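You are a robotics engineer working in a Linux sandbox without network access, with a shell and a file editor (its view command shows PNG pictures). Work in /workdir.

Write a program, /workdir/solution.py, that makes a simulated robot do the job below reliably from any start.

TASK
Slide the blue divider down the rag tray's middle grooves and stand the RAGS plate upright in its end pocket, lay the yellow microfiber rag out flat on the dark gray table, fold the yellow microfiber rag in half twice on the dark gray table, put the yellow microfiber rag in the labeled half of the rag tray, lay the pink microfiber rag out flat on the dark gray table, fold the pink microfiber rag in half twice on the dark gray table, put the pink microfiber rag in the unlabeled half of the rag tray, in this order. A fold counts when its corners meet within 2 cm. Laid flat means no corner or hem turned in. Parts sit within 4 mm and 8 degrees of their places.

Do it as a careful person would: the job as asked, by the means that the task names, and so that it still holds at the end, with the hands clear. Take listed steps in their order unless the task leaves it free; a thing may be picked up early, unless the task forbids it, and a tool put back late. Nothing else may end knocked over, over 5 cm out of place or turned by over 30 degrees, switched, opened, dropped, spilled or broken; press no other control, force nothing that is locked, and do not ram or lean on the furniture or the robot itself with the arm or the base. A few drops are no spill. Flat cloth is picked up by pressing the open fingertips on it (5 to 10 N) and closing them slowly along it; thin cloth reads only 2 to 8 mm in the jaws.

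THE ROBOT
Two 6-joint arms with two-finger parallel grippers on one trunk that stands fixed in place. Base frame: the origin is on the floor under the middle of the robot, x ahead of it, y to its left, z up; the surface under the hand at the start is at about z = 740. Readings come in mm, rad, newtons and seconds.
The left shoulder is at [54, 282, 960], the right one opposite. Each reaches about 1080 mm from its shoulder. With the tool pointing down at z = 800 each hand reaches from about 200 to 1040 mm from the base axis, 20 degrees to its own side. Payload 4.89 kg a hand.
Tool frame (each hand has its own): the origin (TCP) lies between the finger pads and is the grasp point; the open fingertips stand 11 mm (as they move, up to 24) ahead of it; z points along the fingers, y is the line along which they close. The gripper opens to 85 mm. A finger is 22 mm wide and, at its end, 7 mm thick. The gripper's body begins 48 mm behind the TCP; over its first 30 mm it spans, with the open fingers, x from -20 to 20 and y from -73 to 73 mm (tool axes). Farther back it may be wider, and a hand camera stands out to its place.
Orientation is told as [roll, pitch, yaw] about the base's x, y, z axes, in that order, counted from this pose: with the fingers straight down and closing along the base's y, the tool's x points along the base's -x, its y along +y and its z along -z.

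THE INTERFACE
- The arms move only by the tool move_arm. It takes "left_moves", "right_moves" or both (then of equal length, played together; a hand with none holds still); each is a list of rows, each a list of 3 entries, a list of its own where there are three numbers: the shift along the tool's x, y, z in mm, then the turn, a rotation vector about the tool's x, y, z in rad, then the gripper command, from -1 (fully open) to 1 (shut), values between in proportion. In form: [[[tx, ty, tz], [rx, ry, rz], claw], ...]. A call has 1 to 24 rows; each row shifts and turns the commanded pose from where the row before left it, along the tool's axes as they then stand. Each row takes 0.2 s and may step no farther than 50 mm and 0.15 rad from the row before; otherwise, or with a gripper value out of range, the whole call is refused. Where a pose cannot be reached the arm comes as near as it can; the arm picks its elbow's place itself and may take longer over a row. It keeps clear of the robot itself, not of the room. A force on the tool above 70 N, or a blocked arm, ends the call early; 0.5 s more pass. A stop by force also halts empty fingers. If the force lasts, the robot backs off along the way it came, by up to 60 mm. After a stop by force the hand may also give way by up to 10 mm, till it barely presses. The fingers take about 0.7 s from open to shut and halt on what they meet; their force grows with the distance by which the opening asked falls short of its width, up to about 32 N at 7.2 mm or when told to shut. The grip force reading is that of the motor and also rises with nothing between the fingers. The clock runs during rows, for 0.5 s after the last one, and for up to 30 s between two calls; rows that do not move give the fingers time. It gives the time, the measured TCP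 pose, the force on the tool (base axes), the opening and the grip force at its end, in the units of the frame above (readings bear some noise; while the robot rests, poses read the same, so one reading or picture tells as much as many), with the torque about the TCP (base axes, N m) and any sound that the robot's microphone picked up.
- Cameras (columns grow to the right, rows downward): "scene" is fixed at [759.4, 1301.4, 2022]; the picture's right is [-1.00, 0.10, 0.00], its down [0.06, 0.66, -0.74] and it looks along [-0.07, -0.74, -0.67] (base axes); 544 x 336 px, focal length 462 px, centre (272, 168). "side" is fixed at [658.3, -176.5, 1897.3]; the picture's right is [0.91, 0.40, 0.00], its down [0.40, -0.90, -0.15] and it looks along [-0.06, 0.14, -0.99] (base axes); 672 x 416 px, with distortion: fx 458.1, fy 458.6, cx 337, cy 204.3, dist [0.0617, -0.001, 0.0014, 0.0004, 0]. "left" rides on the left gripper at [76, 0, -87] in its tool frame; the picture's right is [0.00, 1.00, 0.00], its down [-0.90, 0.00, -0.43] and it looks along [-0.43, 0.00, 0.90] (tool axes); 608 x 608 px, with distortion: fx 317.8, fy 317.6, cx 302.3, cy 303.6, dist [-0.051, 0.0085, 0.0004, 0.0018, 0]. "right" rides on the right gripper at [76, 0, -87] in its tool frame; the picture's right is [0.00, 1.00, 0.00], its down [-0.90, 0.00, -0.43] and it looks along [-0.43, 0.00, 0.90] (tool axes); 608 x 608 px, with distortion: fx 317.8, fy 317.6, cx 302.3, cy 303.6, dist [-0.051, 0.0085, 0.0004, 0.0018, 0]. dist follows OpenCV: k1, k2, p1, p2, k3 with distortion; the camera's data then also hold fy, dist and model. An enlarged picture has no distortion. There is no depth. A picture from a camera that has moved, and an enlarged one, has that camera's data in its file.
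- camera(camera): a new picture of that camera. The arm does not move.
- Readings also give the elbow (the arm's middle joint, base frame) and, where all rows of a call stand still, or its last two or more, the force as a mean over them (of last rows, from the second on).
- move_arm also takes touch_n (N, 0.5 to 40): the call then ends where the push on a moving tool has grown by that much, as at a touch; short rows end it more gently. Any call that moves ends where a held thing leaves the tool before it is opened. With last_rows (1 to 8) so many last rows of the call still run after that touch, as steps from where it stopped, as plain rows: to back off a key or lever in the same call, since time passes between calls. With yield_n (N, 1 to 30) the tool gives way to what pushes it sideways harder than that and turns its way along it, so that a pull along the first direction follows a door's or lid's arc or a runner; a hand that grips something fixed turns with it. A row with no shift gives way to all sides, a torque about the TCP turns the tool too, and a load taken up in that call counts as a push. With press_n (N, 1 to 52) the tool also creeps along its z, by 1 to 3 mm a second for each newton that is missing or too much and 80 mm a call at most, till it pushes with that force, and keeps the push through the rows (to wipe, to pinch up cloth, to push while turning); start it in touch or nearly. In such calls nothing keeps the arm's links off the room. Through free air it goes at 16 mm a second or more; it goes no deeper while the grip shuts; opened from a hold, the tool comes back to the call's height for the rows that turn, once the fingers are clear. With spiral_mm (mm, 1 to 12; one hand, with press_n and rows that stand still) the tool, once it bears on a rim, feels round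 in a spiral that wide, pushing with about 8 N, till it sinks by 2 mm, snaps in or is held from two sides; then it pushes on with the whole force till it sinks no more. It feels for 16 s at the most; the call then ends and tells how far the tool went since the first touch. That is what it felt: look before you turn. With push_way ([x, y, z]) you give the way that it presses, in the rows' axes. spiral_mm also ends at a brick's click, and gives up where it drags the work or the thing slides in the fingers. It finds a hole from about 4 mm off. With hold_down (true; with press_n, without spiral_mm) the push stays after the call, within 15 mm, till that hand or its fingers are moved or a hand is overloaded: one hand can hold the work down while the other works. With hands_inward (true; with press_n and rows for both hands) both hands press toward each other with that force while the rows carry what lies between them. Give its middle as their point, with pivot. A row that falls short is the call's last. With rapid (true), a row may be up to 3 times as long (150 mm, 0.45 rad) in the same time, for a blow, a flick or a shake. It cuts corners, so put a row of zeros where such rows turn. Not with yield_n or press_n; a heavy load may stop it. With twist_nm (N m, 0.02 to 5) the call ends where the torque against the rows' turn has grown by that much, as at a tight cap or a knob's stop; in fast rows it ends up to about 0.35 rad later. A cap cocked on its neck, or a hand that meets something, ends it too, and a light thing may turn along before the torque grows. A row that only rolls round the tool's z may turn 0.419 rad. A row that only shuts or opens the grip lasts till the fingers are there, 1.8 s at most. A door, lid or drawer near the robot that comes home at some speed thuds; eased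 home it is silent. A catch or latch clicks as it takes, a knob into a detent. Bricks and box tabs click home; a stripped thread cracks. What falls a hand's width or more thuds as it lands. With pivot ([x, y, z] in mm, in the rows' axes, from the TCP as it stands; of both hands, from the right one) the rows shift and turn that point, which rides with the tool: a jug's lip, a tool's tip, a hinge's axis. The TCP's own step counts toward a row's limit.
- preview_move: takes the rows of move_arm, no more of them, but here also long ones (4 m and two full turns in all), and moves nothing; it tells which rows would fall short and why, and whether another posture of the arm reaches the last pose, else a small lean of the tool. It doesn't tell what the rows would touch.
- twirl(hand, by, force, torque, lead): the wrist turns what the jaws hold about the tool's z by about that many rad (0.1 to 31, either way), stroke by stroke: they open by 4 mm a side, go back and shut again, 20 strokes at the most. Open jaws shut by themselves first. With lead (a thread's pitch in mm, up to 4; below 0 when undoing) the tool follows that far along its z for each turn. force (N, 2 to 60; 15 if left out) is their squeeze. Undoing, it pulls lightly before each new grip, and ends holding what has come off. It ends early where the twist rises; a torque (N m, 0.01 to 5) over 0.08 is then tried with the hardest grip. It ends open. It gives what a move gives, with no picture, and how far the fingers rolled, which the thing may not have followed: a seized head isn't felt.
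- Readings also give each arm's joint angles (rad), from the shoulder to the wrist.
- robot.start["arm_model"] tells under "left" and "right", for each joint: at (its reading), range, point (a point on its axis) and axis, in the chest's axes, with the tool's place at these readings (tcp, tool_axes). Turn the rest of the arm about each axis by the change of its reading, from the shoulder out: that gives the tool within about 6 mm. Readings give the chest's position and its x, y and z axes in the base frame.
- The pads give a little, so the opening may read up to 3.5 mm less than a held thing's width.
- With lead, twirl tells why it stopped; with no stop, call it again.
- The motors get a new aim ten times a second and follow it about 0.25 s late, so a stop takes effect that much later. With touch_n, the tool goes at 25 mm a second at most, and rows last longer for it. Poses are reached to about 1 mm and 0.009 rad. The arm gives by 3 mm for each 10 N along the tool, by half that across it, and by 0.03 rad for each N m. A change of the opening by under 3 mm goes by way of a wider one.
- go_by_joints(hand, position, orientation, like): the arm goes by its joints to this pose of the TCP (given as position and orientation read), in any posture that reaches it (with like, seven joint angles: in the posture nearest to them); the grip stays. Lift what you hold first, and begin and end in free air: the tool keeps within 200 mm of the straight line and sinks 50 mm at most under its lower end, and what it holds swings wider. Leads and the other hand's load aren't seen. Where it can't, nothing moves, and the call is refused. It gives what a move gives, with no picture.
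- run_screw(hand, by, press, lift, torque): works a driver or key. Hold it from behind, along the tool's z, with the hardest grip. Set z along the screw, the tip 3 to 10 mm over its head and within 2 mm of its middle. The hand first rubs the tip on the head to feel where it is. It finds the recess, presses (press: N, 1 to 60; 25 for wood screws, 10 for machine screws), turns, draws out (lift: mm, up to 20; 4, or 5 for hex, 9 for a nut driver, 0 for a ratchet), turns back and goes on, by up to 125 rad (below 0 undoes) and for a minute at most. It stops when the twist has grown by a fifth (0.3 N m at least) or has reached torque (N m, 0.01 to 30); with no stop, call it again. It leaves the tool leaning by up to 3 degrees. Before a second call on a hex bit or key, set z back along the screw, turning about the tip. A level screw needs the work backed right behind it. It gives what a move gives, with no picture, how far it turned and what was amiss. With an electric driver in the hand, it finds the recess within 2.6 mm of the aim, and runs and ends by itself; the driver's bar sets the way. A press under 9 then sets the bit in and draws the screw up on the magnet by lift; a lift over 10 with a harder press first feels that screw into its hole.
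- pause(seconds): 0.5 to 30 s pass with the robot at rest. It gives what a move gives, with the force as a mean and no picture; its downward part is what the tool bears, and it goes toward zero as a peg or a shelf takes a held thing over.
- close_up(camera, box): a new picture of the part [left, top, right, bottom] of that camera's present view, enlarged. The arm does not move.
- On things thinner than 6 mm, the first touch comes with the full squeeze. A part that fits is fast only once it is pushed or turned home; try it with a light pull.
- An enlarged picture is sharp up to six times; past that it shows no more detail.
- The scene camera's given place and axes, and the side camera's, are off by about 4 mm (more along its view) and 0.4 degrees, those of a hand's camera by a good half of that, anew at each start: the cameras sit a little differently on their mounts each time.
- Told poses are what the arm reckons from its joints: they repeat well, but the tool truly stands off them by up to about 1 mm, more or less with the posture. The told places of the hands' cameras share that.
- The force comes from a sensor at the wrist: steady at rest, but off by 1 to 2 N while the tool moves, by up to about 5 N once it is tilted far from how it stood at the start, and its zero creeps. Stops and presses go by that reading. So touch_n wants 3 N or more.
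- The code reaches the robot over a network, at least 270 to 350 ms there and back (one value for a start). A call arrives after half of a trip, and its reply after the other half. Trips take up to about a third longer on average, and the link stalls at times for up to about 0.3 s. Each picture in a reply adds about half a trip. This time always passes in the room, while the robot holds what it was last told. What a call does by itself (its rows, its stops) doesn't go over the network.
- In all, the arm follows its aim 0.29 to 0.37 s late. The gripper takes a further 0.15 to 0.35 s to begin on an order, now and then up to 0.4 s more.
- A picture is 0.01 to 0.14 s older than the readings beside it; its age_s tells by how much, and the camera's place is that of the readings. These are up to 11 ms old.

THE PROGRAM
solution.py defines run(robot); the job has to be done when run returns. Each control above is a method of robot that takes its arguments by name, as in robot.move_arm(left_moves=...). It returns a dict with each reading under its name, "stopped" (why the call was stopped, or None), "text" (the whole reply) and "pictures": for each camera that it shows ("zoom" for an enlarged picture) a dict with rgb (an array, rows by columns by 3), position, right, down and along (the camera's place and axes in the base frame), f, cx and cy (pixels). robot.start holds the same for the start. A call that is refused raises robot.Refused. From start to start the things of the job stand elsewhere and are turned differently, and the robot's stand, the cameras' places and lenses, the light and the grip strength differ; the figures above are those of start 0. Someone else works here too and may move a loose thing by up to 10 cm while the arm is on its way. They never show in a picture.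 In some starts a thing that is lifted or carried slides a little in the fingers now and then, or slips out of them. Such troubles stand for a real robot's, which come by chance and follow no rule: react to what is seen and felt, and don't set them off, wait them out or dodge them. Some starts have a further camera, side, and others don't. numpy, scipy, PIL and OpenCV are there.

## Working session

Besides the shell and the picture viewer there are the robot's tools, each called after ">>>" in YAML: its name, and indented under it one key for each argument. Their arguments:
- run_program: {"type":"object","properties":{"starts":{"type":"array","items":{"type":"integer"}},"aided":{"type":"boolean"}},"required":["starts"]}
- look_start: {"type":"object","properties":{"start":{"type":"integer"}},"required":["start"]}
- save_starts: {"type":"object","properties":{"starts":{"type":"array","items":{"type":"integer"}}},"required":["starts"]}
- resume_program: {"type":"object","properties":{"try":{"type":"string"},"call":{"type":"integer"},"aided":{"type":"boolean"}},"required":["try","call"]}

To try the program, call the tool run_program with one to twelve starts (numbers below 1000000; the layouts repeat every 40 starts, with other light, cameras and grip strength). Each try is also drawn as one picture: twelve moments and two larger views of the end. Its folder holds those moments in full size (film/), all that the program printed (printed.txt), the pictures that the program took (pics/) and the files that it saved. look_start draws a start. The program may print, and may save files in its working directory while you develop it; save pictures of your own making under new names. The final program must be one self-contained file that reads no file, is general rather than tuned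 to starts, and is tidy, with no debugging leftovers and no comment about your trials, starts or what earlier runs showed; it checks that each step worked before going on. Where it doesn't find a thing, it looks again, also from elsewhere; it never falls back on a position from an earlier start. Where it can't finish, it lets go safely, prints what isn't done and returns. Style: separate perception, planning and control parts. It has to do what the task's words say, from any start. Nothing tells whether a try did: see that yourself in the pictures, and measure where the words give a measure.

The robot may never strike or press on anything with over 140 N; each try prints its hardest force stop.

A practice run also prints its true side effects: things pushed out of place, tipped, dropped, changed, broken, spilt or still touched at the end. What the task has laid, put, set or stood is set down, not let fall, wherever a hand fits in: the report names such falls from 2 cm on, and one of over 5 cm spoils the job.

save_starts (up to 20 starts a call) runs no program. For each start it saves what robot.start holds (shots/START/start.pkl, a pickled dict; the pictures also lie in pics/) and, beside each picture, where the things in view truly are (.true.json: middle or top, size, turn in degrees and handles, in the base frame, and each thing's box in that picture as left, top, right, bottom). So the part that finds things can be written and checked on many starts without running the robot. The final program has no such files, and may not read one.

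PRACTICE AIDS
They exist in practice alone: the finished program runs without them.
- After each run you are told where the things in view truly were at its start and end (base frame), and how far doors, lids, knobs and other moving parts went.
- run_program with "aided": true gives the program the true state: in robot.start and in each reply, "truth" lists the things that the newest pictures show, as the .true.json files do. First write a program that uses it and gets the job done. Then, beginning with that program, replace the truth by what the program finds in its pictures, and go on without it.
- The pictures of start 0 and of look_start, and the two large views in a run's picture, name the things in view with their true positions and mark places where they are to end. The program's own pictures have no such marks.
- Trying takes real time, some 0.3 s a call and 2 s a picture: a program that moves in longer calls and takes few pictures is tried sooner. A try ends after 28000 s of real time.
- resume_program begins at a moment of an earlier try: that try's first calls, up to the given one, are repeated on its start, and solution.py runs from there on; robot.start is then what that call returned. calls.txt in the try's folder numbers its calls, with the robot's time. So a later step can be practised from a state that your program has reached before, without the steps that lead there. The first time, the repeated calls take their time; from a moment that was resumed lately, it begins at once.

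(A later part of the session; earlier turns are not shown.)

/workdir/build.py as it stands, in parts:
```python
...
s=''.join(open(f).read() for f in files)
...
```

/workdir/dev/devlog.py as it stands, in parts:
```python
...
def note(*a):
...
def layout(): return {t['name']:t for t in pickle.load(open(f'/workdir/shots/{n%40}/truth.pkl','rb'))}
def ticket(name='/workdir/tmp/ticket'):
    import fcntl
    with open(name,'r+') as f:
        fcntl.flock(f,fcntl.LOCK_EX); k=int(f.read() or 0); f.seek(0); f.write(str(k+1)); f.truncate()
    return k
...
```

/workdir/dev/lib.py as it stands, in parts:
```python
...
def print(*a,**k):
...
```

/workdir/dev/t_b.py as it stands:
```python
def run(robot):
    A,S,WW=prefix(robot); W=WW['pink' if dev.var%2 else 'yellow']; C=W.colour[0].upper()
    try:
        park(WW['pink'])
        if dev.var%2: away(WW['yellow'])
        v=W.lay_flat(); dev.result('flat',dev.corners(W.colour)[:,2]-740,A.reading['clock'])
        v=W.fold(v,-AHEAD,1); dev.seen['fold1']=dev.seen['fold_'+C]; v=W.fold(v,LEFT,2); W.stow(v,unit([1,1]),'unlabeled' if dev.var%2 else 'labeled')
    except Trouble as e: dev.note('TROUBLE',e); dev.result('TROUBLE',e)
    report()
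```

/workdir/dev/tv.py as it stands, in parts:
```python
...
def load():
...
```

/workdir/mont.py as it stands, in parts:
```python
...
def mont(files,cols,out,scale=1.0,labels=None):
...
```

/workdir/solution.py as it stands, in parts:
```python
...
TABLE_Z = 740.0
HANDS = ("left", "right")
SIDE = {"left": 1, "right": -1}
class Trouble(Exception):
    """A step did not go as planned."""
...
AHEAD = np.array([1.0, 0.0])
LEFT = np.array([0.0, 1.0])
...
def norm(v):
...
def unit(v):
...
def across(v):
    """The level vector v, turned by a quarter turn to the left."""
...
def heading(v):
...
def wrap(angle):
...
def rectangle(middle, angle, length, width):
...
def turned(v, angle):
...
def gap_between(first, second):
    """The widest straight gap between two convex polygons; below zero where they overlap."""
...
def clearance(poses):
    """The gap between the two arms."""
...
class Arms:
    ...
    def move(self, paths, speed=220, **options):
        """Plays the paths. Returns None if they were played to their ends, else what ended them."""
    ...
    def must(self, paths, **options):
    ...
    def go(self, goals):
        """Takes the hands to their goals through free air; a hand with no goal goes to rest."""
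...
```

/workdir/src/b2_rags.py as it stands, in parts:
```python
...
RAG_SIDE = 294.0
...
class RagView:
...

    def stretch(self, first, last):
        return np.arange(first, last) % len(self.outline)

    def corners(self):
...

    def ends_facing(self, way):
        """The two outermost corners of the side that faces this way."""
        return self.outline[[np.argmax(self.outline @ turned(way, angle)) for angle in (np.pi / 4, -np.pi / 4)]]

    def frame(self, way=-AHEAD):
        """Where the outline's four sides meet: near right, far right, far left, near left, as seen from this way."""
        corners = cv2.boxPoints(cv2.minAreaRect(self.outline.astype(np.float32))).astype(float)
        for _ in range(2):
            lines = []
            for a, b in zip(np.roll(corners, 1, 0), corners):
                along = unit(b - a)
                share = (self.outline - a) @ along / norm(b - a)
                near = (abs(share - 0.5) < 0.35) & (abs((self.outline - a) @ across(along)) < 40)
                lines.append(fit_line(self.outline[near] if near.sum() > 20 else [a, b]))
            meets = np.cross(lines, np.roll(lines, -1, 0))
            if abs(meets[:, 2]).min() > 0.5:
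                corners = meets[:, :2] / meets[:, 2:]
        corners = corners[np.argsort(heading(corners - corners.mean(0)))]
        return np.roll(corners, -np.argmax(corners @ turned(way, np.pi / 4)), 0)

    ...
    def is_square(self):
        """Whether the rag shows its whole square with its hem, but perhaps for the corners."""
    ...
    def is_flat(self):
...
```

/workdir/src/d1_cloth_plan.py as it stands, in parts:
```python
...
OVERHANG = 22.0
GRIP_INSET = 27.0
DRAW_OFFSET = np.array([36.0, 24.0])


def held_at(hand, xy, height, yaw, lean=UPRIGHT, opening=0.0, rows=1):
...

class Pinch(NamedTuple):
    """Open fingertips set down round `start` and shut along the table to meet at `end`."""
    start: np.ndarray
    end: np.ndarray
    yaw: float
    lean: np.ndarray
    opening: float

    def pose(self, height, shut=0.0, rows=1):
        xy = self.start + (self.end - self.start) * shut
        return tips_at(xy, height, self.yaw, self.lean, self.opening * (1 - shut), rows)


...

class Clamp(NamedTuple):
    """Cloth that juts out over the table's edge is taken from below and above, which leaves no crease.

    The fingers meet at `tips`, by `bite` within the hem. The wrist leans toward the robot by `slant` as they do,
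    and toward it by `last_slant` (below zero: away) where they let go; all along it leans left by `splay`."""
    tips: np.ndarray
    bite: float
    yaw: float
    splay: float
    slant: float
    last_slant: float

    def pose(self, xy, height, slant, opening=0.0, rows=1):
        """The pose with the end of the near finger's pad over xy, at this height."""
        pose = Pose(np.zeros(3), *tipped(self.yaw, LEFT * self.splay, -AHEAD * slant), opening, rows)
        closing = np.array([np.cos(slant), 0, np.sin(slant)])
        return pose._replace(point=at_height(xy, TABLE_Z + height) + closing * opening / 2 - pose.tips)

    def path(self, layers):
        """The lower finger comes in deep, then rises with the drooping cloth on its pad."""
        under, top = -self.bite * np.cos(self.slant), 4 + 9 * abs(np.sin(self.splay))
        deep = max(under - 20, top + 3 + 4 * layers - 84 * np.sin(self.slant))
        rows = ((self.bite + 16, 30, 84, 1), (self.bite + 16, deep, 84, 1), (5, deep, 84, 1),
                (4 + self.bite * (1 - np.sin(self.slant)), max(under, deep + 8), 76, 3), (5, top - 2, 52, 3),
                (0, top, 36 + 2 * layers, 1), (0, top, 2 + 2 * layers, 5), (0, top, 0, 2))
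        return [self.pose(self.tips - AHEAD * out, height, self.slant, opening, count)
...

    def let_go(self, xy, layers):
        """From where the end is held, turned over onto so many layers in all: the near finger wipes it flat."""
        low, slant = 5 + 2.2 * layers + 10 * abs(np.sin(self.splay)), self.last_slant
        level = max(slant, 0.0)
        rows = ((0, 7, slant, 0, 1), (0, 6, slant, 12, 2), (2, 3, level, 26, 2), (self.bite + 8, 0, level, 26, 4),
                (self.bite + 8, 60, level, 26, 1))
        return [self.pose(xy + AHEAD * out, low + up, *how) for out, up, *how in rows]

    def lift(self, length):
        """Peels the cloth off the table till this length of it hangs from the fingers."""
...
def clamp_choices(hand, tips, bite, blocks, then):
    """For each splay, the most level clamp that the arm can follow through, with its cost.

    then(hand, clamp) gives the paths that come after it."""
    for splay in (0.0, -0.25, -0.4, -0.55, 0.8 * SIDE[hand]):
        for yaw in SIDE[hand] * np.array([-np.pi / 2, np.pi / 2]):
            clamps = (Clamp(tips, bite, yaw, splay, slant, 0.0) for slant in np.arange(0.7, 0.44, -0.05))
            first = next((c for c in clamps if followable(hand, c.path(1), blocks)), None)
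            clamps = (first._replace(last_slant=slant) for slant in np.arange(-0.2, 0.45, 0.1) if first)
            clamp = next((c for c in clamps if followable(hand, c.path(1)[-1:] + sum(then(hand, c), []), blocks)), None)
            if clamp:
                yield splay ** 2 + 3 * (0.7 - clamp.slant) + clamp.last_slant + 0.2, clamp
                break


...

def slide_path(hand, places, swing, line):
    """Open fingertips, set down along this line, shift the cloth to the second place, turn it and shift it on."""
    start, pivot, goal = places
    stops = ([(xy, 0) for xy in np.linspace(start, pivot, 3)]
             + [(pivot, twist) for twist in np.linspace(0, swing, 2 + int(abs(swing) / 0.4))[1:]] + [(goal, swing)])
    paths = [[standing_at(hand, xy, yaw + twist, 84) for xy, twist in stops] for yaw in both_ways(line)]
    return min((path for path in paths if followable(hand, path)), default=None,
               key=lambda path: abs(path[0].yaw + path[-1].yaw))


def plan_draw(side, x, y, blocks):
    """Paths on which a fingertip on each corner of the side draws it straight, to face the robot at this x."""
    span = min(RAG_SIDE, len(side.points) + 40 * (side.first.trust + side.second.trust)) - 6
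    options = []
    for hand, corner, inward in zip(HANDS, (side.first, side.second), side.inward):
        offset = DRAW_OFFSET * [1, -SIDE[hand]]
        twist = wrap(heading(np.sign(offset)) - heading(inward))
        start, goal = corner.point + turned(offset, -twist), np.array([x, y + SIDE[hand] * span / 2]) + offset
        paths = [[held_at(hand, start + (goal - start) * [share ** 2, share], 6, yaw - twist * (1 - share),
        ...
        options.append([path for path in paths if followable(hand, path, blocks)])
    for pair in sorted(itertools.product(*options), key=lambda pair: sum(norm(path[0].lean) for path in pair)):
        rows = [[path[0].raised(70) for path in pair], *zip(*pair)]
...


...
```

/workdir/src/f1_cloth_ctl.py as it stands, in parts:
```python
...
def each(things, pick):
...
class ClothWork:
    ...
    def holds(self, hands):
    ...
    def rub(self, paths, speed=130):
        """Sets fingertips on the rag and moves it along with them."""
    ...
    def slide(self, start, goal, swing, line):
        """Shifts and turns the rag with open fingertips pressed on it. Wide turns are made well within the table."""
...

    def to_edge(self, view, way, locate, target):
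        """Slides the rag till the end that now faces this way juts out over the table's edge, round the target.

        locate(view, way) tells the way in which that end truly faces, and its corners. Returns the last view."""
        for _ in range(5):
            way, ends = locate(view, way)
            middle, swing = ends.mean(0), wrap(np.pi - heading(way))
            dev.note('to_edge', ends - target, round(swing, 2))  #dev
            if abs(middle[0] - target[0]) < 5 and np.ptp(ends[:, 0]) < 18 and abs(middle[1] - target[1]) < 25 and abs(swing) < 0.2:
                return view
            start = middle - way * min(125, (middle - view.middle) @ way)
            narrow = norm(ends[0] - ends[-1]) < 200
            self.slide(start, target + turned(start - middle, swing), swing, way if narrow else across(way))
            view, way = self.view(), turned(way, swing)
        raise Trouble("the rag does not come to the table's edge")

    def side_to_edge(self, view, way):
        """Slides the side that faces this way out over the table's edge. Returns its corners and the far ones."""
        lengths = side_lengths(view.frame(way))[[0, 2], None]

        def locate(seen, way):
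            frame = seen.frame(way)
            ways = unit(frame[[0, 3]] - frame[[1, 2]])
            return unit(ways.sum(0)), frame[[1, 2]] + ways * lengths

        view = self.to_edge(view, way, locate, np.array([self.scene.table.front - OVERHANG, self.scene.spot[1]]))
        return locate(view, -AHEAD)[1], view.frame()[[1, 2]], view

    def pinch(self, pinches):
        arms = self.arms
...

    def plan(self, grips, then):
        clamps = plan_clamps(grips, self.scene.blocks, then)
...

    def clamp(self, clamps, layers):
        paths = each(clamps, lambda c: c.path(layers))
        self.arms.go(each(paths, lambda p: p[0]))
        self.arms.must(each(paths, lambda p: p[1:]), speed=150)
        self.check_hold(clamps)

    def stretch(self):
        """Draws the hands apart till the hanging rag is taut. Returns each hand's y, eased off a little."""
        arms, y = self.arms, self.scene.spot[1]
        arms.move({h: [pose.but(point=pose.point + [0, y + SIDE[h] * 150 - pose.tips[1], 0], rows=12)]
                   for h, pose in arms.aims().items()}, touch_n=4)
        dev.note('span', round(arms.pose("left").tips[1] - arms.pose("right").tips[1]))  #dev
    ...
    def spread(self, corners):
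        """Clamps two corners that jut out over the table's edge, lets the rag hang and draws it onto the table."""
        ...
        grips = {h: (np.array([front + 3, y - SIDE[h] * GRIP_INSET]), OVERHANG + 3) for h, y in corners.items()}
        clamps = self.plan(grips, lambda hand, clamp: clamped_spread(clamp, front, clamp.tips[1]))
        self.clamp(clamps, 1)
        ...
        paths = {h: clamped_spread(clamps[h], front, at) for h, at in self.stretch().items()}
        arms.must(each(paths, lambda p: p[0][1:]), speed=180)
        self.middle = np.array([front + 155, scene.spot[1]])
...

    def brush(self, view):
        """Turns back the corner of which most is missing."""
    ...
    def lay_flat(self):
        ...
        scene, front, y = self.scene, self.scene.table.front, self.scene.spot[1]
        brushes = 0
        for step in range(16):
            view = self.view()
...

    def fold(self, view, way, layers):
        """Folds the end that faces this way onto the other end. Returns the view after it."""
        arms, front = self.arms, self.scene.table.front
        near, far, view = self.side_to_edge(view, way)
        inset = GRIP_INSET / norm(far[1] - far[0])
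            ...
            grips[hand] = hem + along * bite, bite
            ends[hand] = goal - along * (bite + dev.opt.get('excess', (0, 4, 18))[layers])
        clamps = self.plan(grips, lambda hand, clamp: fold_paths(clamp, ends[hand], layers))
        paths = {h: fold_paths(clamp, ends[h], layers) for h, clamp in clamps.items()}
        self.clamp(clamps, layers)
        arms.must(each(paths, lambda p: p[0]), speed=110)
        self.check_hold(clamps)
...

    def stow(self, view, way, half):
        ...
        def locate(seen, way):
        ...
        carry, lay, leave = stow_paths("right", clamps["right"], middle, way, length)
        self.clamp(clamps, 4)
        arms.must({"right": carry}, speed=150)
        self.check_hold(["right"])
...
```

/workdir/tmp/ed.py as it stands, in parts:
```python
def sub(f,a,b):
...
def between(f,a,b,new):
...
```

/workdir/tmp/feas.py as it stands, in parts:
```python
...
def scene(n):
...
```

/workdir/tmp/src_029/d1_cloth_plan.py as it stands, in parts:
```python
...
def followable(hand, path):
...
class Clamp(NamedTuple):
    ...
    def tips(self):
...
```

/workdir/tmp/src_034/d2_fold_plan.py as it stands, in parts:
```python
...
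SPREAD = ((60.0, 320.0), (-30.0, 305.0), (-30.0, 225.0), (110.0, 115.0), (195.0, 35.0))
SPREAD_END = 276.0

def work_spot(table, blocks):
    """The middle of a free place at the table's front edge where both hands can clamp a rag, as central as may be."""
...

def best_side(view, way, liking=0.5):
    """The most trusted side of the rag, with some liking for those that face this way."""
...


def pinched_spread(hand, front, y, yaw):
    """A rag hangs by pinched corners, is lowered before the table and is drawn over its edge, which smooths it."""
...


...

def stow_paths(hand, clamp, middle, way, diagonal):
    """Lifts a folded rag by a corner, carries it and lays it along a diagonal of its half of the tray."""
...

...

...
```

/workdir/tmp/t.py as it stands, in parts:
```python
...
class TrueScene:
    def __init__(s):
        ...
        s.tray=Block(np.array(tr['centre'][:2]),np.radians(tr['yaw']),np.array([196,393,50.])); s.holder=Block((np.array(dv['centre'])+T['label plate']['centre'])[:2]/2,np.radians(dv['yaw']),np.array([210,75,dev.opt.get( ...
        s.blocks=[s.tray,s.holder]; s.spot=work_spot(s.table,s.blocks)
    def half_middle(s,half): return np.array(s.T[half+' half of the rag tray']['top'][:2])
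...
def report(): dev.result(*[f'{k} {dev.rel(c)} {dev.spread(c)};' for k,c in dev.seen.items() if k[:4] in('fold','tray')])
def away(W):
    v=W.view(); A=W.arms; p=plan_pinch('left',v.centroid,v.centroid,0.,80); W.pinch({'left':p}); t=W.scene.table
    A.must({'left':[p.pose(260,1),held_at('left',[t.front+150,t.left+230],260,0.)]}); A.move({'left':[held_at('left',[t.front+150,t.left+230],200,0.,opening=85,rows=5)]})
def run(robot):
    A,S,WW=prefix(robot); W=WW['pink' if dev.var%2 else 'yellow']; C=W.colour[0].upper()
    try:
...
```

```bash
cd /workdir && cp -r src tmp/src_037 && cat tmp/ed.py && cat > tmp/e1.py <<'E'
import sys; sys.path.insert(0,'/workdir/tmp'); from ed import *
f='src/d1_cloth_plan.py'
sub(f,"DRAW_OFFSET = np.array([36.0, 24.0])\n","EDGE_OFFSET = np.array([36.0, 24.0])\nCORNER_OFFSET = np.array([19.0, 19.0])\n")
between(f,"    for splay in (0.0, -0.25, -0.4, -0.55","def slide_path",'''    for splay in (0.0, -0.15, -0.3, -0.45, 0.8 * SIDE[hand]):
        for yaw in SIDE[hand] * np.array([-np.pi / 2, np.pi / 2]):
            clamps = (Clamp(tips, bite, yaw, splay, slant, 0.0) for slant in np.arange(0.7, 0.39, -0.05))
            first = next((c for c in clamps if followable(hand, c.path(1), blocks)), None)
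            clamps = (first._replace(last_slant=slant) for slant in np.arange(-0.2, 0.45, 0.1) if first)
            clamp = next((c for c in clamps if followable(hand, c.path(1)[-1:] + sum(then(hand, c), []), blocks)), None)
            if clamp:
                yield clamp
                break


def plan_clamps(grips, blocks, then):
    """A clamp for each hand's grip (tips, bite), such that the arms keep clear of each other; or None."""
    choices = [clamp_choices(hand, *grip, blocks, then) for hand, grip in grips.items()]
    for chosen in sorted(itertools.product(*choices), key=lambda pair: sum(clamp.cost for clamp in pair)):
        clamps = dict(zip(grips, chosen))
        paths = [[{h: pose} for pose in c.path(1) + sum(then(h, c), [])] for h, c in clamps.items()]
        if len(grips) == 1 or all(clearance({**a, **b}) > 8 for a, b in zip(*paths)):
            return clamps
    return None


''')
sub(f,"the most level clamp that the arm can follow through, with its cost.","the most level clamp that the arm can follow through.")
sub(f,'''    last_slant: float

''','''    last_slant: float

    @property
    def cost(self):
        """Splayed fingers wrinkle the cloth most."""
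        return 2 * abs(self.splay) + (0.7 - self.slant) + 0.5 * (self.last_slant + 0.2)

''')
sub(f,'''    def let_go(self, xy, layers):
        """From where the end is held, turned over onto so many layers in all: the near finger wipes it flat."""''','''    def let_go(self, xy, layers, sideways=0.0):
        """From where the end is held, turned over onto so many layers in all: the near finger wipes it flat."""''')
sub(f,"return [self.pose(xy + AHEAD * out, low + up, *how) for out, up, *how in rows]","return [self.pose(xy + (AHEAD + LEFT * sideways) * out, low + up, *how) for out, up, *how in rows]")
between(f,"def plan_draw","    for pair in sorted(itertools.product(*options), key=lambda pair: sum(norm(path",'''def straightening(side, x, y, offset):
    """For each hand, how a fingertip moves a corner of the side till it faces the robot at this x: from, to, twist."""
    span = min(RAG_SIDE, len(side.points) + 40 * (side.first.trust + side.second.trust)) - 6
    moves = {}
    for hand, corner, inward in zip(HANDS, (side.first, side.second), side.inward):
        within = offset * [1, -SIDE[hand]]
        twist = wrap(heading(np.sign(within)) - heading(inward))
        moves[hand] = corner.point + turned(within, -twist), np.array([x, y + SIDE[hand] * span / 2]) + within, twist
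    return moves


def plan_draw(moves, blocks):
    """Paths for a fingertip of each hand that make these moves; or None."""
    options = []
    for hand in HANDS:
        start, goal, twist = moves[hand]
        paths = [[held_at(hand, start + (goal - start) * [share ** 2, share], 6, yaw - twist * (1 - share),
                          LEFT * SIDE[hand] * splay * (1 - share)) for share in (0, 0.35, 0.7, 1)]
                 for splay in (0.0, 0.2, 0.4) for yaw in (0.0, -SIDE[hand] * np.pi / 2, SIDE[hand] * np.pi / 2)]
        options.append([path for path in paths if followable(hand, path, blocks)])
''')
between(f,"class Pinch","class Clamp","")
f='src/d2_fold_plan.py'
between(f,"SPREAD_END = ","def best_side",'''SPREAD_END = 294.0
STAGE = 35.0


def place_at_edge(table, blocks, depth, then):
    """The y at the table's front edge with room this deep for a rag, where both hands clamp it most easily."""
    costs = {}
    for y in np.arange(10, table.left - 165, 20):
        room = rectangle(np.array([table.front + depth / 2, y]), 0, depth, RAG_SIDE + 36)
        if y / 500 < min(costs.values(), default=np.inf) and all(gap_between(room, b.outline) > 0 for b in blocks):
            grips = {h: (np.array([table.front + 3, y + SIDE[h] * 124]), OVERHANG + 3) for h in HANDS}
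            clamps = plan_clamps(grips, blocks, then)
            if clamps:
                costs[y] = y / 500 + sum(clamp.cost for clamp in clamps.values())
    if not costs:
        raise Trouble("there is no room on the table to lay out a rag")
    return min(costs, key=costs.get)


def work_places(table, blocks):
    """The middle of the place where rags are turned and spread, and the y at which they are first folded."""
    spread_y = place_at_edge(table, blocks, 325, lambda hand, clamp: spread_paths(hand, clamp, table.front, clamp.tips[1]))
    fold_y = place_at_edge(table, blocks, 308, lambda hand, clamp: fold_paths(hand, clamp, clamp.tips + AHEAD * 242, 1))
    return np.array([table.front + 175, spread_y]), fold_y


''')
between(f,"def pinched_spread","def stow_paths",'''def spread_paths(hand, clamp, front, y):
    """A rag hangs by its corners, is lowered before the table and drawn over its edge; and the way to let go."""
    slants = [max(clamp.last_slant, 0) * share for share in (0.5, 0, 0, 0.5, 1)]
    release = clamp.let_go(np.array([front + SPREAD_END, y]), 1, 0.4 * SIDE[hand])
    path = [clamp.pose(np.array([front + x, y]), height, slant) for (x, height), slant in zip(SPREAD, slants)]
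    return [path + release[:1], release[1:]]


def fold_paths(hand, clamp, end, layers):
    """The arc that turns the clamped end over and lays it at `end`, and the way to let go there."""
    release = clamp.let_go(end, 2 * layers, 0.4 * SIDE[hand] if layers == 1 else 0.0)
    height, radius = release[0].tips[2] - TABLE_Z, (end[0] - clamp.tips[0]) / 2
    arc = [clamp.pose(clamp.tips + (end - clamp.tips) * (1 - np.cos(t)) / 2,
                      4 + (height - 4) * t / np.pi + 0.72 * radius * np.sin(t),
                      np.interp(t, [0, np.pi / 2, np.pi], [clamp.slant, max(0, clamp.last_slant), clamp.last_slant]))
           for t in np.linspace(0, np.pi, 9)[1:]]
    return [arc, release[1:]]


''')
f='src/b2_rags.py'
between(f,"    def ends_facing","    def frame","")
f='src/f1_cloth_ctl.py'
between(f,"    def to_edge","    def side_to_edge",'''    def to_edge(self, view, way, locate, target):
        """Moves the rag till the end that now faces this way juts out over the table's edge, round the target.

        locate(view, way) tells the way in which that end truly faces, and its corners. The last stretch is a pull at
        that end, which keeps the cloth smooth. Returns the last view."""
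        for _ in range(6):
            way, ends = locate(view, way)
            middle, swing = ends.mean(0), wrap(np.pi - heading(way))
            wide = norm(ends[0] - ends[-1]) > 200
            dev.note('to_edge', (ends - target).ravel(), round(swing, 2))  #dev
            aligned = abs(swing) < 0.2 and abs(middle[1] - target[1]) < 25 and middle[0] > target[0] - 6
            if aligned and (ends[:, 0].max() if wide else middle[0]) < target[0] + 6:
                return view
            draw = aligned and wide and plan_draw(
                {h: (end + EDGE_OFFSET * [1, -SIDE[h]], [target[0], end[1]] + EDGE_OFFSET * [1, -SIDE[h]], 0.0)
                 for h, end in zip(HANDS, ends[::-1])}, self.scene.blocks)
            if draw:
                self.rub(draw, 80)
            elif aligned:
                start = middle - way * 70
                self.slide(start, start + AHEAD * (target[0] - middle[0]), swing / 2, across(way))
            else:
                goal = target + AHEAD * STAGE + turned(view.centroid - middle, swing)
                self.slide(view.centroid, goal, swing, across(way) if wide else way)
            view, way = self.view(), -AHEAD
        raise Trouble("the rag does not come to the table's edge")

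''')
sub(f,"def side_to_edge(self, view, way):","def side_to_edge(self, view, way, y):")
sub(f,"np.array([self.scene.table.front - OVERHANG, self.scene.spot[1]])","np.array([self.scene.table.front - OVERHANG, y])")
between(f,"    def pinch(","    def plan(","")
between(f,"    def clamp(","    def stretch",'''    def clamp(self, clamps, layers):
        """Shuts the fingers on the cloth at the table's edge. If a hand gets none, both come away open again."""
        paths = each(clamps, lambda c: c.path(layers))
        self.arms.go(each(paths, lambda p: p[0]))
        self.arms.must(each(paths, lambda p: p[1:]), speed=150)
        if self.holds(clamps):
            return True
        self.arms.move(each(paths, lambda p: p[4::-1]), speed=150)
        return False

''')
between(f,"        clamps = self.plan(grips, lambda hand, clamp: clamped_spread","        arms.must(each(paths, lambda p: p[0][1:])",'''        clamps = self.plan(grips, lambda hand, clamp: spread_paths(hand, clamp, front, clamp.tips[1]))
        if not self.clamp(clamps, 1):
            return
        arms.must({h: c.lift(120)[:2] + spread_paths(h, c, front, c.tips[1] - SIDE[h] * 6)[0][:1]
                   for h, c in clamps.items()})
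        paths = {h: spread_paths(h, clamps[h], front, at) for h, at in self.stretch().items()}
''')
between(f,"        brushes = 0\n","    def fold(",'''        brushes = draws = 0
        for step in range(20):
            view = self.view()
            if view.is_flat():
                return view
            if brushes and view.is_square():
                self.brush(view)
                brushes -= 1
                continue
            side = best_side(view, -AHEAD, 0.8 if step and draws < 2 else 0.3)
            swing, middle = wrap(np.pi - heading(side.outward)), side.first.point + side.chord / 2
            straight = side.bulge < 25 and norm(side.chord) > 255
            ready = (straight or draws >= 2) and abs(swing) < 0.35 and norm(middle - [front + 30, y]) < 90
            moves = (straightening(side, front - OVERHANG, y, EDGE_OFFSET) if ready
                     else straightening(side, front + 20, y, CORNER_OFFSET))
            paths = abs(swing) < 0.7 and plan_draw(moves, scene.blocks)
            dev.note('draw', round(side.trust, 2), len(side.points), side.chord, round(side.bulge), round(swing, 2), ready, bool(paths))  #dev
            if not paths:
                start = view.centroid + 0.35 * (side.points[len(side.points) // 2] - view.centroid)
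                self.slide(start, scene.spot + [40, 0], swing, unit(side.chord))
                draws = 0
                continue
            self.rub(paths, 100)
            self.middle, draws = np.array([front + 160, y]), draws + 1
            if ready:
                self.spread({h: goal[1] + SIDE[h] * EDGE_OFFSET[1] for h, (_, goal, _) in moves.items()})
                brushes, draws = 2, 0
        raise Trouble("the rag does not come to lie flat")

''')
sub(f,"near, far, view = self.side_to_edge(view, way)","near, far, view = self.side_to_edge(view, way, self.scene.fold_y if layers == 1 else self.scene.spot[1])")
sub(f,"ends[hand] = goal - along * (bite + dev.opt.get('excess', (0, 4, 18))[layers])","ends[hand] = goal - along * (bite + (4 if layers == 1 else 13)) + LEFT * (2 * SIDE[hand] - 3) * (layers == 1)")
sub(f,"lambda hand, clamp: fold_paths(clamp, ends[hand], layers))","lambda hand, clamp: fold_paths(hand, clamp, ends[hand], layers))")
sub(f,'''        paths = {h: fold_paths(clamp, ends[h], layers) for h, clamp in clamps.items()}
        self.clamp(clamps, layers)
''','''        paths = {h: fold_paths(h, clamp, ends[h], layers) for h, clamp in clamps.items()}
        if not self.clamp(clamps, layers):
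            raise Trouble("the fingers miss the rag's end")
''')
sub(f,"        self.clamp(clamps, 4)\n","        if not self.clamp(clamps, 4):\n            raise Trouble(\"the fingers miss the rag's corner\")\n")
f='dev/head.py'
sub(f,"s.spot=work_spot(s.table,s.blocks)","s.spot,s.fold_y=work_places(s.table,s.blocks)")
between(f,"def away(W):",None,'''def away(W):
    v=W.view(); A=W.arms; t=W.scene.table; c=v.centroid; p=lambda h,s=0,rows=1: held_at('left',c,h,0.,opening=80*(1-s),rows=rows)
    A.go({'left':p(70)}); A.must({'left':[p(6)]}); A.must({'left':[p(6,0,4),*(p(6,s) for s in np.linspace(0,1,7)[1:])]},press_n=9)
    A.must({'left':[p(260,1),held_at('left',[t.front+150,t.left+230],260,0.)]}); A.move({'left':[held_at('left',[t.front+150,t.left+230],200,0.,opening=85,rows=5)]})
''')
E
python3 tmp/e1.py && cat dev/head.py dev/t_b.py > tmp/t.py && python3 build.py tmp/t.py && python3 - <<'E'
import sys,pickle,time; sys.path.insert(0,'/workdir'); sys.path.insert(0,'/workdir/dev')
from solution import *
dev.opt['holder']=28
for n in range(20):
    dev.n=n; t=time.time()
    try: S=TrueScene()
    except Trouble as e: print(n,e); continue
    t=time.time()-t; f=S.table.front; out=[]
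    for y,then in ((S.spot[1],lambda h,c:spread_paths(h,c,f,c.tips[1])),(S.fold_y,lambda h,c:fold_paths(h,c,c.tips+AHEAD*242,1))):
        C=plan_clamps({h:(np.array([f+3,y+SIDE[h]*118]),25) for h in HANDS},S.blocks,then)
        out.append(f'{y:4.0f} '+(' '.join(f'{c.splay:+.2f}/{c.slant:.2f}/{c.last_slant:+.1f}' for c in C.values()) if C else '-'*31))
    print(n,f,*out,round(t,1))
E
```

```text
def sub(f,a,b):
    s=open(f).read(); assert a in s,(f,a); open(f,'w').write(s.replace(a,b,1))
def between(f,a,b,new):
    s=open(f).read(); i=s.index(a); j=s.index(b,i) if b else len(s); open(f,'w').write(s[:i]+new+s[j:])
1115 lines
0 400.0  110 +0.00/0.50/-0.2 +0.00/0.70/-0.2  110 +0.00/0.50/-0.2 +0.00/0.70/-0.2 3.8
1 400.0   30 +0.00/0.65/-0.2 +0.00/0.70/-0.2   30 +0.00/0.65/-0.2 +0.00/0.70/-0.2 1.3
2 400.0   30 +0.00/0.65/-0.2 +0.00/0.70/-0.2   30 +0.00/0.65/-0.2 +0.00/0.70/-0.2 1.8
3 500.0   10 +0.00/0.70/-0.2 -0.45/0.70/+0.4   10 +0.00/0.70/-0.2 +0.00/0.70/-0.2 3.5
4 450.0  210 +0.00/0.50/-0.2 +0.00/0.70/-0.2  210 +0.00/0.50/-0.2 +0.00/0.70/-0.2 2.4
5 400.0   50 +0.00/0.65/-0.2 +0.00/0.70/-0.2   30 +0.00/0.65/-0.2 +0.00/0.70/-0.2 1.5
6 550.0  190 +0.00/0.70/-0.2 +0.00/0.70/+0.3  190 +0.00/0.70/-0.2 +0.00/0.70/+0.1 2.3
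7 350.0   10 +0.00/0.70/-0.2 +0.00/0.70/-0.2   10 +0.00/0.70/-0.2 +0.00/0.70/-0.2 0.3
8 500.0  270 +0.00/0.65/-0.2 +0.00/0.70/+0.3  250 +0.00/0.65/-0.2 +0.00/0.70/+0.1 2.2
9 350.0  150 -0.30/0.45/-0.2 +0.00/0.70/-0.2  150 -0.30/0.45/-0.2 +0.00/0.70/-0.2 4.6
10 550.0   10 +0.00/0.70/-0.2 +0.00/0.70/-0.2   10 +0.00/0.70/-0.2 +0.00/0.70/-0.2 0.3
11 350.0  330 +0.80/0.70/-0.2 +0.00/0.70/-0.2   10 +0.00/0.70/-0.2 +0.00/0.70/-0.2 6.4
12 400.0   50 +0.00/0.65/-0.2 +0.00/0.70/-0.2   30 +0.00/0.65/-0.2 +0.00/0.70/-0.2 1.2
13 500.0  130 +0.00/0.70/-0.2 +0.00/0.70/-0.2  130 +0.00/0.70/-0.2 +0.00/0.70/-0.2 0.2
14 400.0  150 -0.15/0.50/-0.2 +0.00/0.70/-0.2  150 -0.15/0.50/-0.2 +0.00/0.70/-0.2 3.6
15 450.0   30 +0.00/0.65/-0.2 +0.00/0.70/-0.2   30 +0.00/0.65/-0.2 +0.00/0.70/-0.2 0.8
16 450.0   90 +0.00/0.65/-0.2 +0.00/0.70/-0.2   90 +0.00/0.65/-0.2 +0.00/0.70/-0.2 0.6
17 500.0  150 +0.00/0.70/-0.2 +0.00/0.70/-0.1   70 +0.00/0.70/-0.2 +0.00/0.70/-0.2 1.5
18 450.0  350 +0.00/0.40/-0.2 +0.00/0.70/+0.4   70 +0.00/0.65/-0.2 +0.00/0.70/-0.2 2.7
19 400.0  270 -0.45/0.40/-0.2 -0.15/0.70/-0.2   30 +0.00/0.65/-0.2 +0.00/0.70/-0.2 2.1
```

```bash
cd /workdir && ls runs/028_start0 && python3 - <<'E'
import cv2,glob,numpy as np,pickle
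from mont import mont
fs=sorted(glob.glob('runs/028_start0/*.pkl')); ims=[];nm=[]
for f in fs:
    p,t=pickle.load(open(f,'rb'))
    if 'yellow' in f or 'pink' in f: continue
    ims.append(cv2.resize(p['rgb'][...,::-1],(500,500))); nm.append(f.split('/')[-1][:-4]); print(nm[-1],np.round(p['position']),np.round(p['along'],2),round(p['f']),p['rgb'].shape)
mont(ims,4,'v/a.png',1,nm)
for k,v in t.items(): print(k,{a:b for a,b in v.items() if a not in('name','box')})
E
```

```text
01_wide_left.jpg
01_wide_left.pkl
02_wide_right.jpg
02_wide_right.pkl
03_yellow.jpg
03_yellow.pkl
04_tray_high.jpg
04_tray_high.pkl
05_pink.jpg
05_pink.pkl
06_tray0.jpg
06_tray0.pkl
07_groove1.jpg
07_groove1.pkl
08_groove-1.jpg
08_groove-1.pkl
09_tray1.jpg
09_tray1.pkl
10_pocket.jpg
10_pocket.pkl
11_pocketz.jpg
11_pocketz.pkl
12_holder0.jpg
12_holder0.pkl
13_holder1.jpg
13_holder1.pkl
calls.txt
film
film.png
log.txt
pics
printed.txt
solution.py
01_wide_left [ 502.  300. 1280.] [ 0.25  0.   -0.97] 318 (608, 608, 3)
02_wide_right [ 503. -300. 1279.] [ 0.25 -0.   -0.97] 318 (608, 608, 3)
04_tray_high [ 541. -274. 1138.] [ 0.43  0.   -0.9 ] 318 (608, 608, 3)
06_tray0 [ 543. -262.  986.] [ 0.43 -0.07 -0.9 ] 318 (608, 608, 3)
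07_groove1 [ 543. -262.  986.] [ 0.43 -0.07 -0.9 ] 3295 (608, 608, 3)
08_groove-1 [ 543. -262.  986.] [ 0.43 -0.07 -0.9 ] 1918 (608, 608, 3)
09_tray1 [ 692. -286.  988.] [-0.42  0.07 -0.9 ] 318 (608, 608, 3)
10_pocket [ 512. -449.  969.] [ 0.42 -0.07 -0.9 ] 318 (608, 608, 3)
11_pocketz [ 512. -449.  969.] [ 0.42 -0.07 -0.9 ] 1091 (608, 608, 3)
12_holder0 [ 742.   22. 1008.] [ 0.42 -0.07 -0.9 ] 318 (608, 608, 3)
13_holder1 [828.  84. 988.] [-0.07 -0.42 -0.9 ] 318 (608, 608, 3)
rag tray {'centre': [617.0, -273.0, 765.0], 'size': [196.0, 393.0, 50.0], 'yaw': -9.0, 'tilt': 0, 'foot_top_z': [740.0, 790.0]}
tray divider {'centre': [838.0, 7.0, 775.0], 'size': [188.0, 4.0, 58.0], 'yaw': -99.0, 'tilt': 0, 'foot_top_z': [746.0, 804.0]}
label plate {'centre': [794.0, 13.0, 775.0], 'size': [70.0, 5.0, 58.0], 'yaw': -99.0, 'tilt': 0, 'foot_top_z': [746.0, 804.0]}
yellow microfiber rag {'centre': [556.0, 321.0, 761.0], 'corners': [[584.0, 202.0, 746.0], [642.0, 342.0, 744.0], [516.0, 401.0, 741.0], [464.0, 215.0, 741.0]], 'top_z': 803.0, 'own_corners': [[596.0, 382.0, 741.0], [510.0, 313.0, 748.0], [464.0, 215.0, 741.0], [642.0, 342.0, 744.0]], 'lies_open': 0.31}
dark gray table {'top': [700.0, -5.0, 740.0], 'size': [1210.0, 578.0], 'yaw': -90.0}
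labeled half of the rag tray {'top': [602.0, -363.0, 743.0], 'size': [186.0, 180.0], 'yaw': -9.0}
pink microfiber rag {'centre': [807.0, 263.0, 764.0], 'corners': [[759.0, 154.0, 741.0], [911.0, 203.0, 761.0], [825.0, 380.0, 741.0], [724.0, 258.0, 751.0]], 'top_z': 811.0, 'own_corners': [[825.0, 380.0, 741.0], [810.0, 277.0, 741.0], [911.0, 203.0, 761.0], [759.0, 257.0, 741.0]], 'lies_open': 0.27}
unlabeled half of the rag tray {'top': [634.0, -174.0, 743.0], 'size': [186.0, 180.0], 'yaw': -9.0}
divider holder {'centre': [816.0, 10.0, 754.0], 'size': [210.0, 75.0, 28.0], 'yaw': -99.0, 'tilt': 0, 'foot_top_z': [740.0, 768.0]}
```

View /workdir/v/a.png

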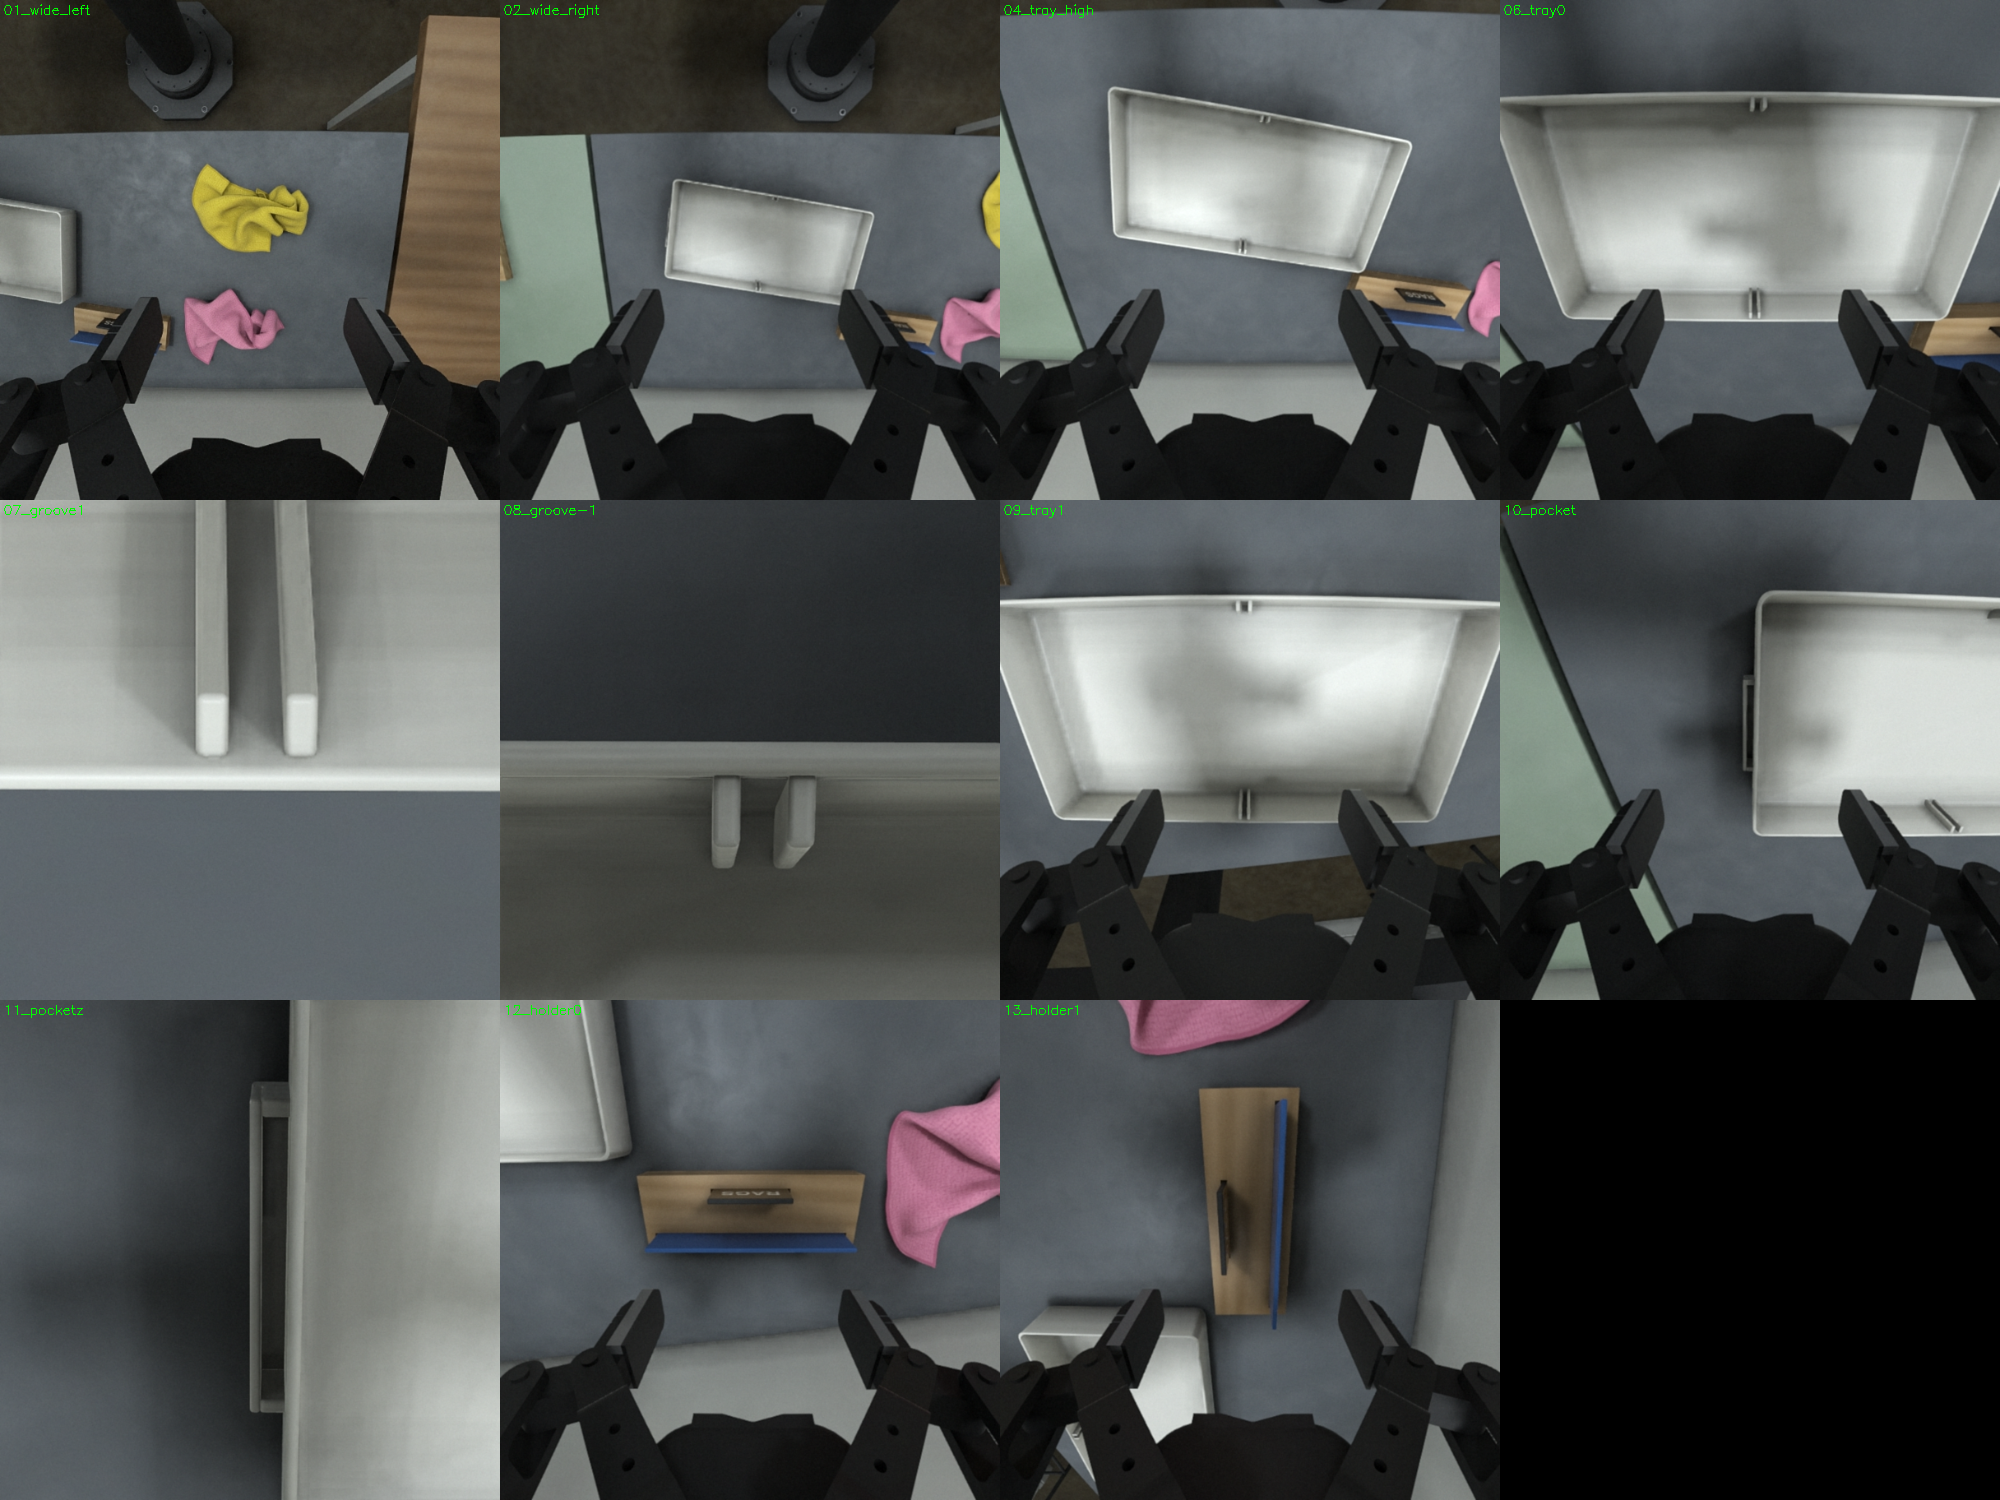

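```bash
cd /workdir && cat dev/tv.py && python3 - <<'E'
import pickle
S=set()
for n in range(20):
    T=pickle.load(open(f'shots/{n}/truth.pkl','rb')); D={t['name']:t for t in T}
    S|={(t['name'],tuple(t['size'])) for t in T if 'size' in t}
    import numpy as np
    d,p=D['tray divider'],D['label plate']; a=np.radians(d['yaw']); v=np.array(p['centre'][:2])-d['centre'][:2]
    print(n,d['centre'][:2],d['yaw'],p['yaw'],np.round([v@[np.cos(a),np.sin(a)],v@[-np.sin(a),np.cos(a)]],1),D['rag tray']['centre'][:2],D['rag tray']['yaw'],D['dark gray table']['top'][:2])
print(S)
E
python3 - <<'E'
import cv2,glob,numpy as np,pickle,sys
sys.path.insert(0,'/workdir')
from mont import mont
ims=[];nm=[]
for n in (1,2,3,4,6,7,8,9,10,12,13):
    for k in ('wide_right',):
        f=glob.glob(f'/workdir/runs/028_start{n}/*{k}.pkl')[0]; p,t=pickle.load(open(f,'rb')); ims.append(cv2.resize(p['rgb'][...,::-1],(400,400))); nm.append(f'{n}')
for n in (1,2,3):
    for k in ('pocketz','groove1','groove-1'):
        f=glob.glob(f'/workdir/runs/028_start{n}/*{k}.pkl')[0]; p,t=pickle.load(open(f,'rb')); ims.append(cv2.resize(p['rgb'][...,::-1],(400,400))); nm.append(f'{n}{k}')
mont(ims,5,'/workdir/v/a.png',1,nm)
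E
```

```text
import sys,glob,pickle,types,numpy as np,cv2
sys.path.insert(0,'/workdir'); sys.path.insert(0,'/workdir/dev')
from mont import mont
def load():
    g={}; s=''.join(open(f).read() for f in sorted(glob.glob('/workdir/src/[a-f]*.py')))
    import devlog; g['dev']=devlog; exec(compile(s,'src','exec'),g); return types.SimpleNamespace(**g)
L=load()
def topview(f,half=215,grain=1.0,colour='yellow',marks=True):
    pic,tr=pickle.load(open(f,'rb'))[:2]; t=tr[f'{colour} microfiber rag']; oc=np.array(t['own_corners'])
    P=L.Picture(pic); T=L.TopView(P,np.array(t['centre'][:2]),half,grain=grain); im=T.rgb[...,::-1].copy()
    if marks:
        for k,c in enumerate(oc):
            p=T.pixel(P.on_level(P.pixels(c),742)).astype(int); cv2.circle(im,tuple(map(int,p)),7,(0,0,255),1); cv2.putText(im,f'{int(c[2]-740)}',tuple(map(int,p+[8,-8])),0,.4,(255,255,255),1)
    return im
if __name__=='__main__':
    fs=sys.argv[2:]; mont([topview(f) for f in fs],int(sys.argv[1]),'/workdir/v/a.png',.9,[f.split('runs/')[-1][:-4] for f in fs])
0 [838.0, 7.0] -99.0 -99.0 [  1.  -44.4] [617.0, -273.0] -9.0 [700.0, -5.0]
1 [877.0, -129.0] -71.0 -71.0 [ -0.1 -43.3] [753.0, -412.0] -83.0 [700.0, -105.0]
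2 [869.0, -21.0] -83.0 -83.0 [ -0.4 -44.3] [715.0, -385.0] -33.0 [700.0, -5.0]
3 [908.0, -7.0] -86.0 -86.0 [ -0.1 -44.1] [766.0, -413.0] 83.0 [800.0, -55.0]
4 [850.0, -38.0] -55.0 -55.0 [ -0.2 -43.8] [746.0, -334.0] 108.0 [750.0, -5.0]
5 [821.0, -219.0] -91.0 -91.0 [ -0.2 -44. ] [577.0, -434.0] -10.0 [700.0, -155.0]
6 [850.0, -96.0] -122.0 -122.0 [  0.1 -43.6] [792.0, -442.0] -18.0 [850.0, -55.0]
7 [763.0, -8.0] -95.0 -95.0 [ -0.2 -43.2] [670.0, -326.0] -56.0 [650.0, 45.0]
8 [829.0, -33.0] -110.0 -110.0 [  0.3 -44.6] [769.0, -401.0] -98.0 [800.0, -55.0]
9 [738.0, -119.0] -75.0 -75.0 [  0.5 -44.6] [669.0, -468.0] -10.0 [650.0, -55.0]
10 [957.0, -251.0] -114.0 -114.0 [ -0.2 -43.9] [723.0, -376.0] 5.0 [850.0, -105.0]
11 [739.0, -38.0] -89.0 -89.0 [ -0.8 -44. ] [617.0, -420.0] 71.0 [650.0, -55.0]
12 [855.0, 38.0] -82.0 -82.0 [ -0.2 -44.4] [688.0, -290.0] -54.0 [700.0, 45.0]
13 [886.0, -134.0] -76.0 -76.0 [ -0.7 -44.1] [753.0, -483.0] 58.0 [800.0, -105.0]
14 [776.0, -115.0] -54.0 -54.0 [ -0.9 -43.8] [717.0, -494.0] -33.0 [700.0, -105.0]
15 [885.0, -17.0] -74.0 -74.0 [ -0.3 -44.6] [685.0, -339.0] 180.0 [750.0, -5.0]
16 [913.0, -196.0] -99.0 -99.0 [ -0.  -44.6] [664.0, -301.0] 10.0 [750.0, -105.0]
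17 [867.0, -131.0] -119.0 -119.0 [ -0.3 -44.8] [833.0, -533.0] 71.0 [800.0, -155.0]
18 [831.0, 73.0] -87.0 -87.0 [  0.7 -44.1] [675.0, -332.0] -159.0 [750.0, 45.0]
19 [796.0, 2.0] -77.0 -77.0 [ -0.9 -43.9] [677.0, -337.0] -62.0 [700.0, -55.0]
{('label plate', (70.0, 5.0, 58.0)), ('divider holder', (210.0, 75.0, 28.0)), ('rag tray', (196.0, 393.0, 50.0)), ('labeled half of the rag tray', (186.0, 180.0)), ('dark gray table', (1210.0, 578.0)), ('tray divider', (188.0, 4.0, 58.0)), ('unlabeled half of the rag tray', (186.0, 180.0))}
```

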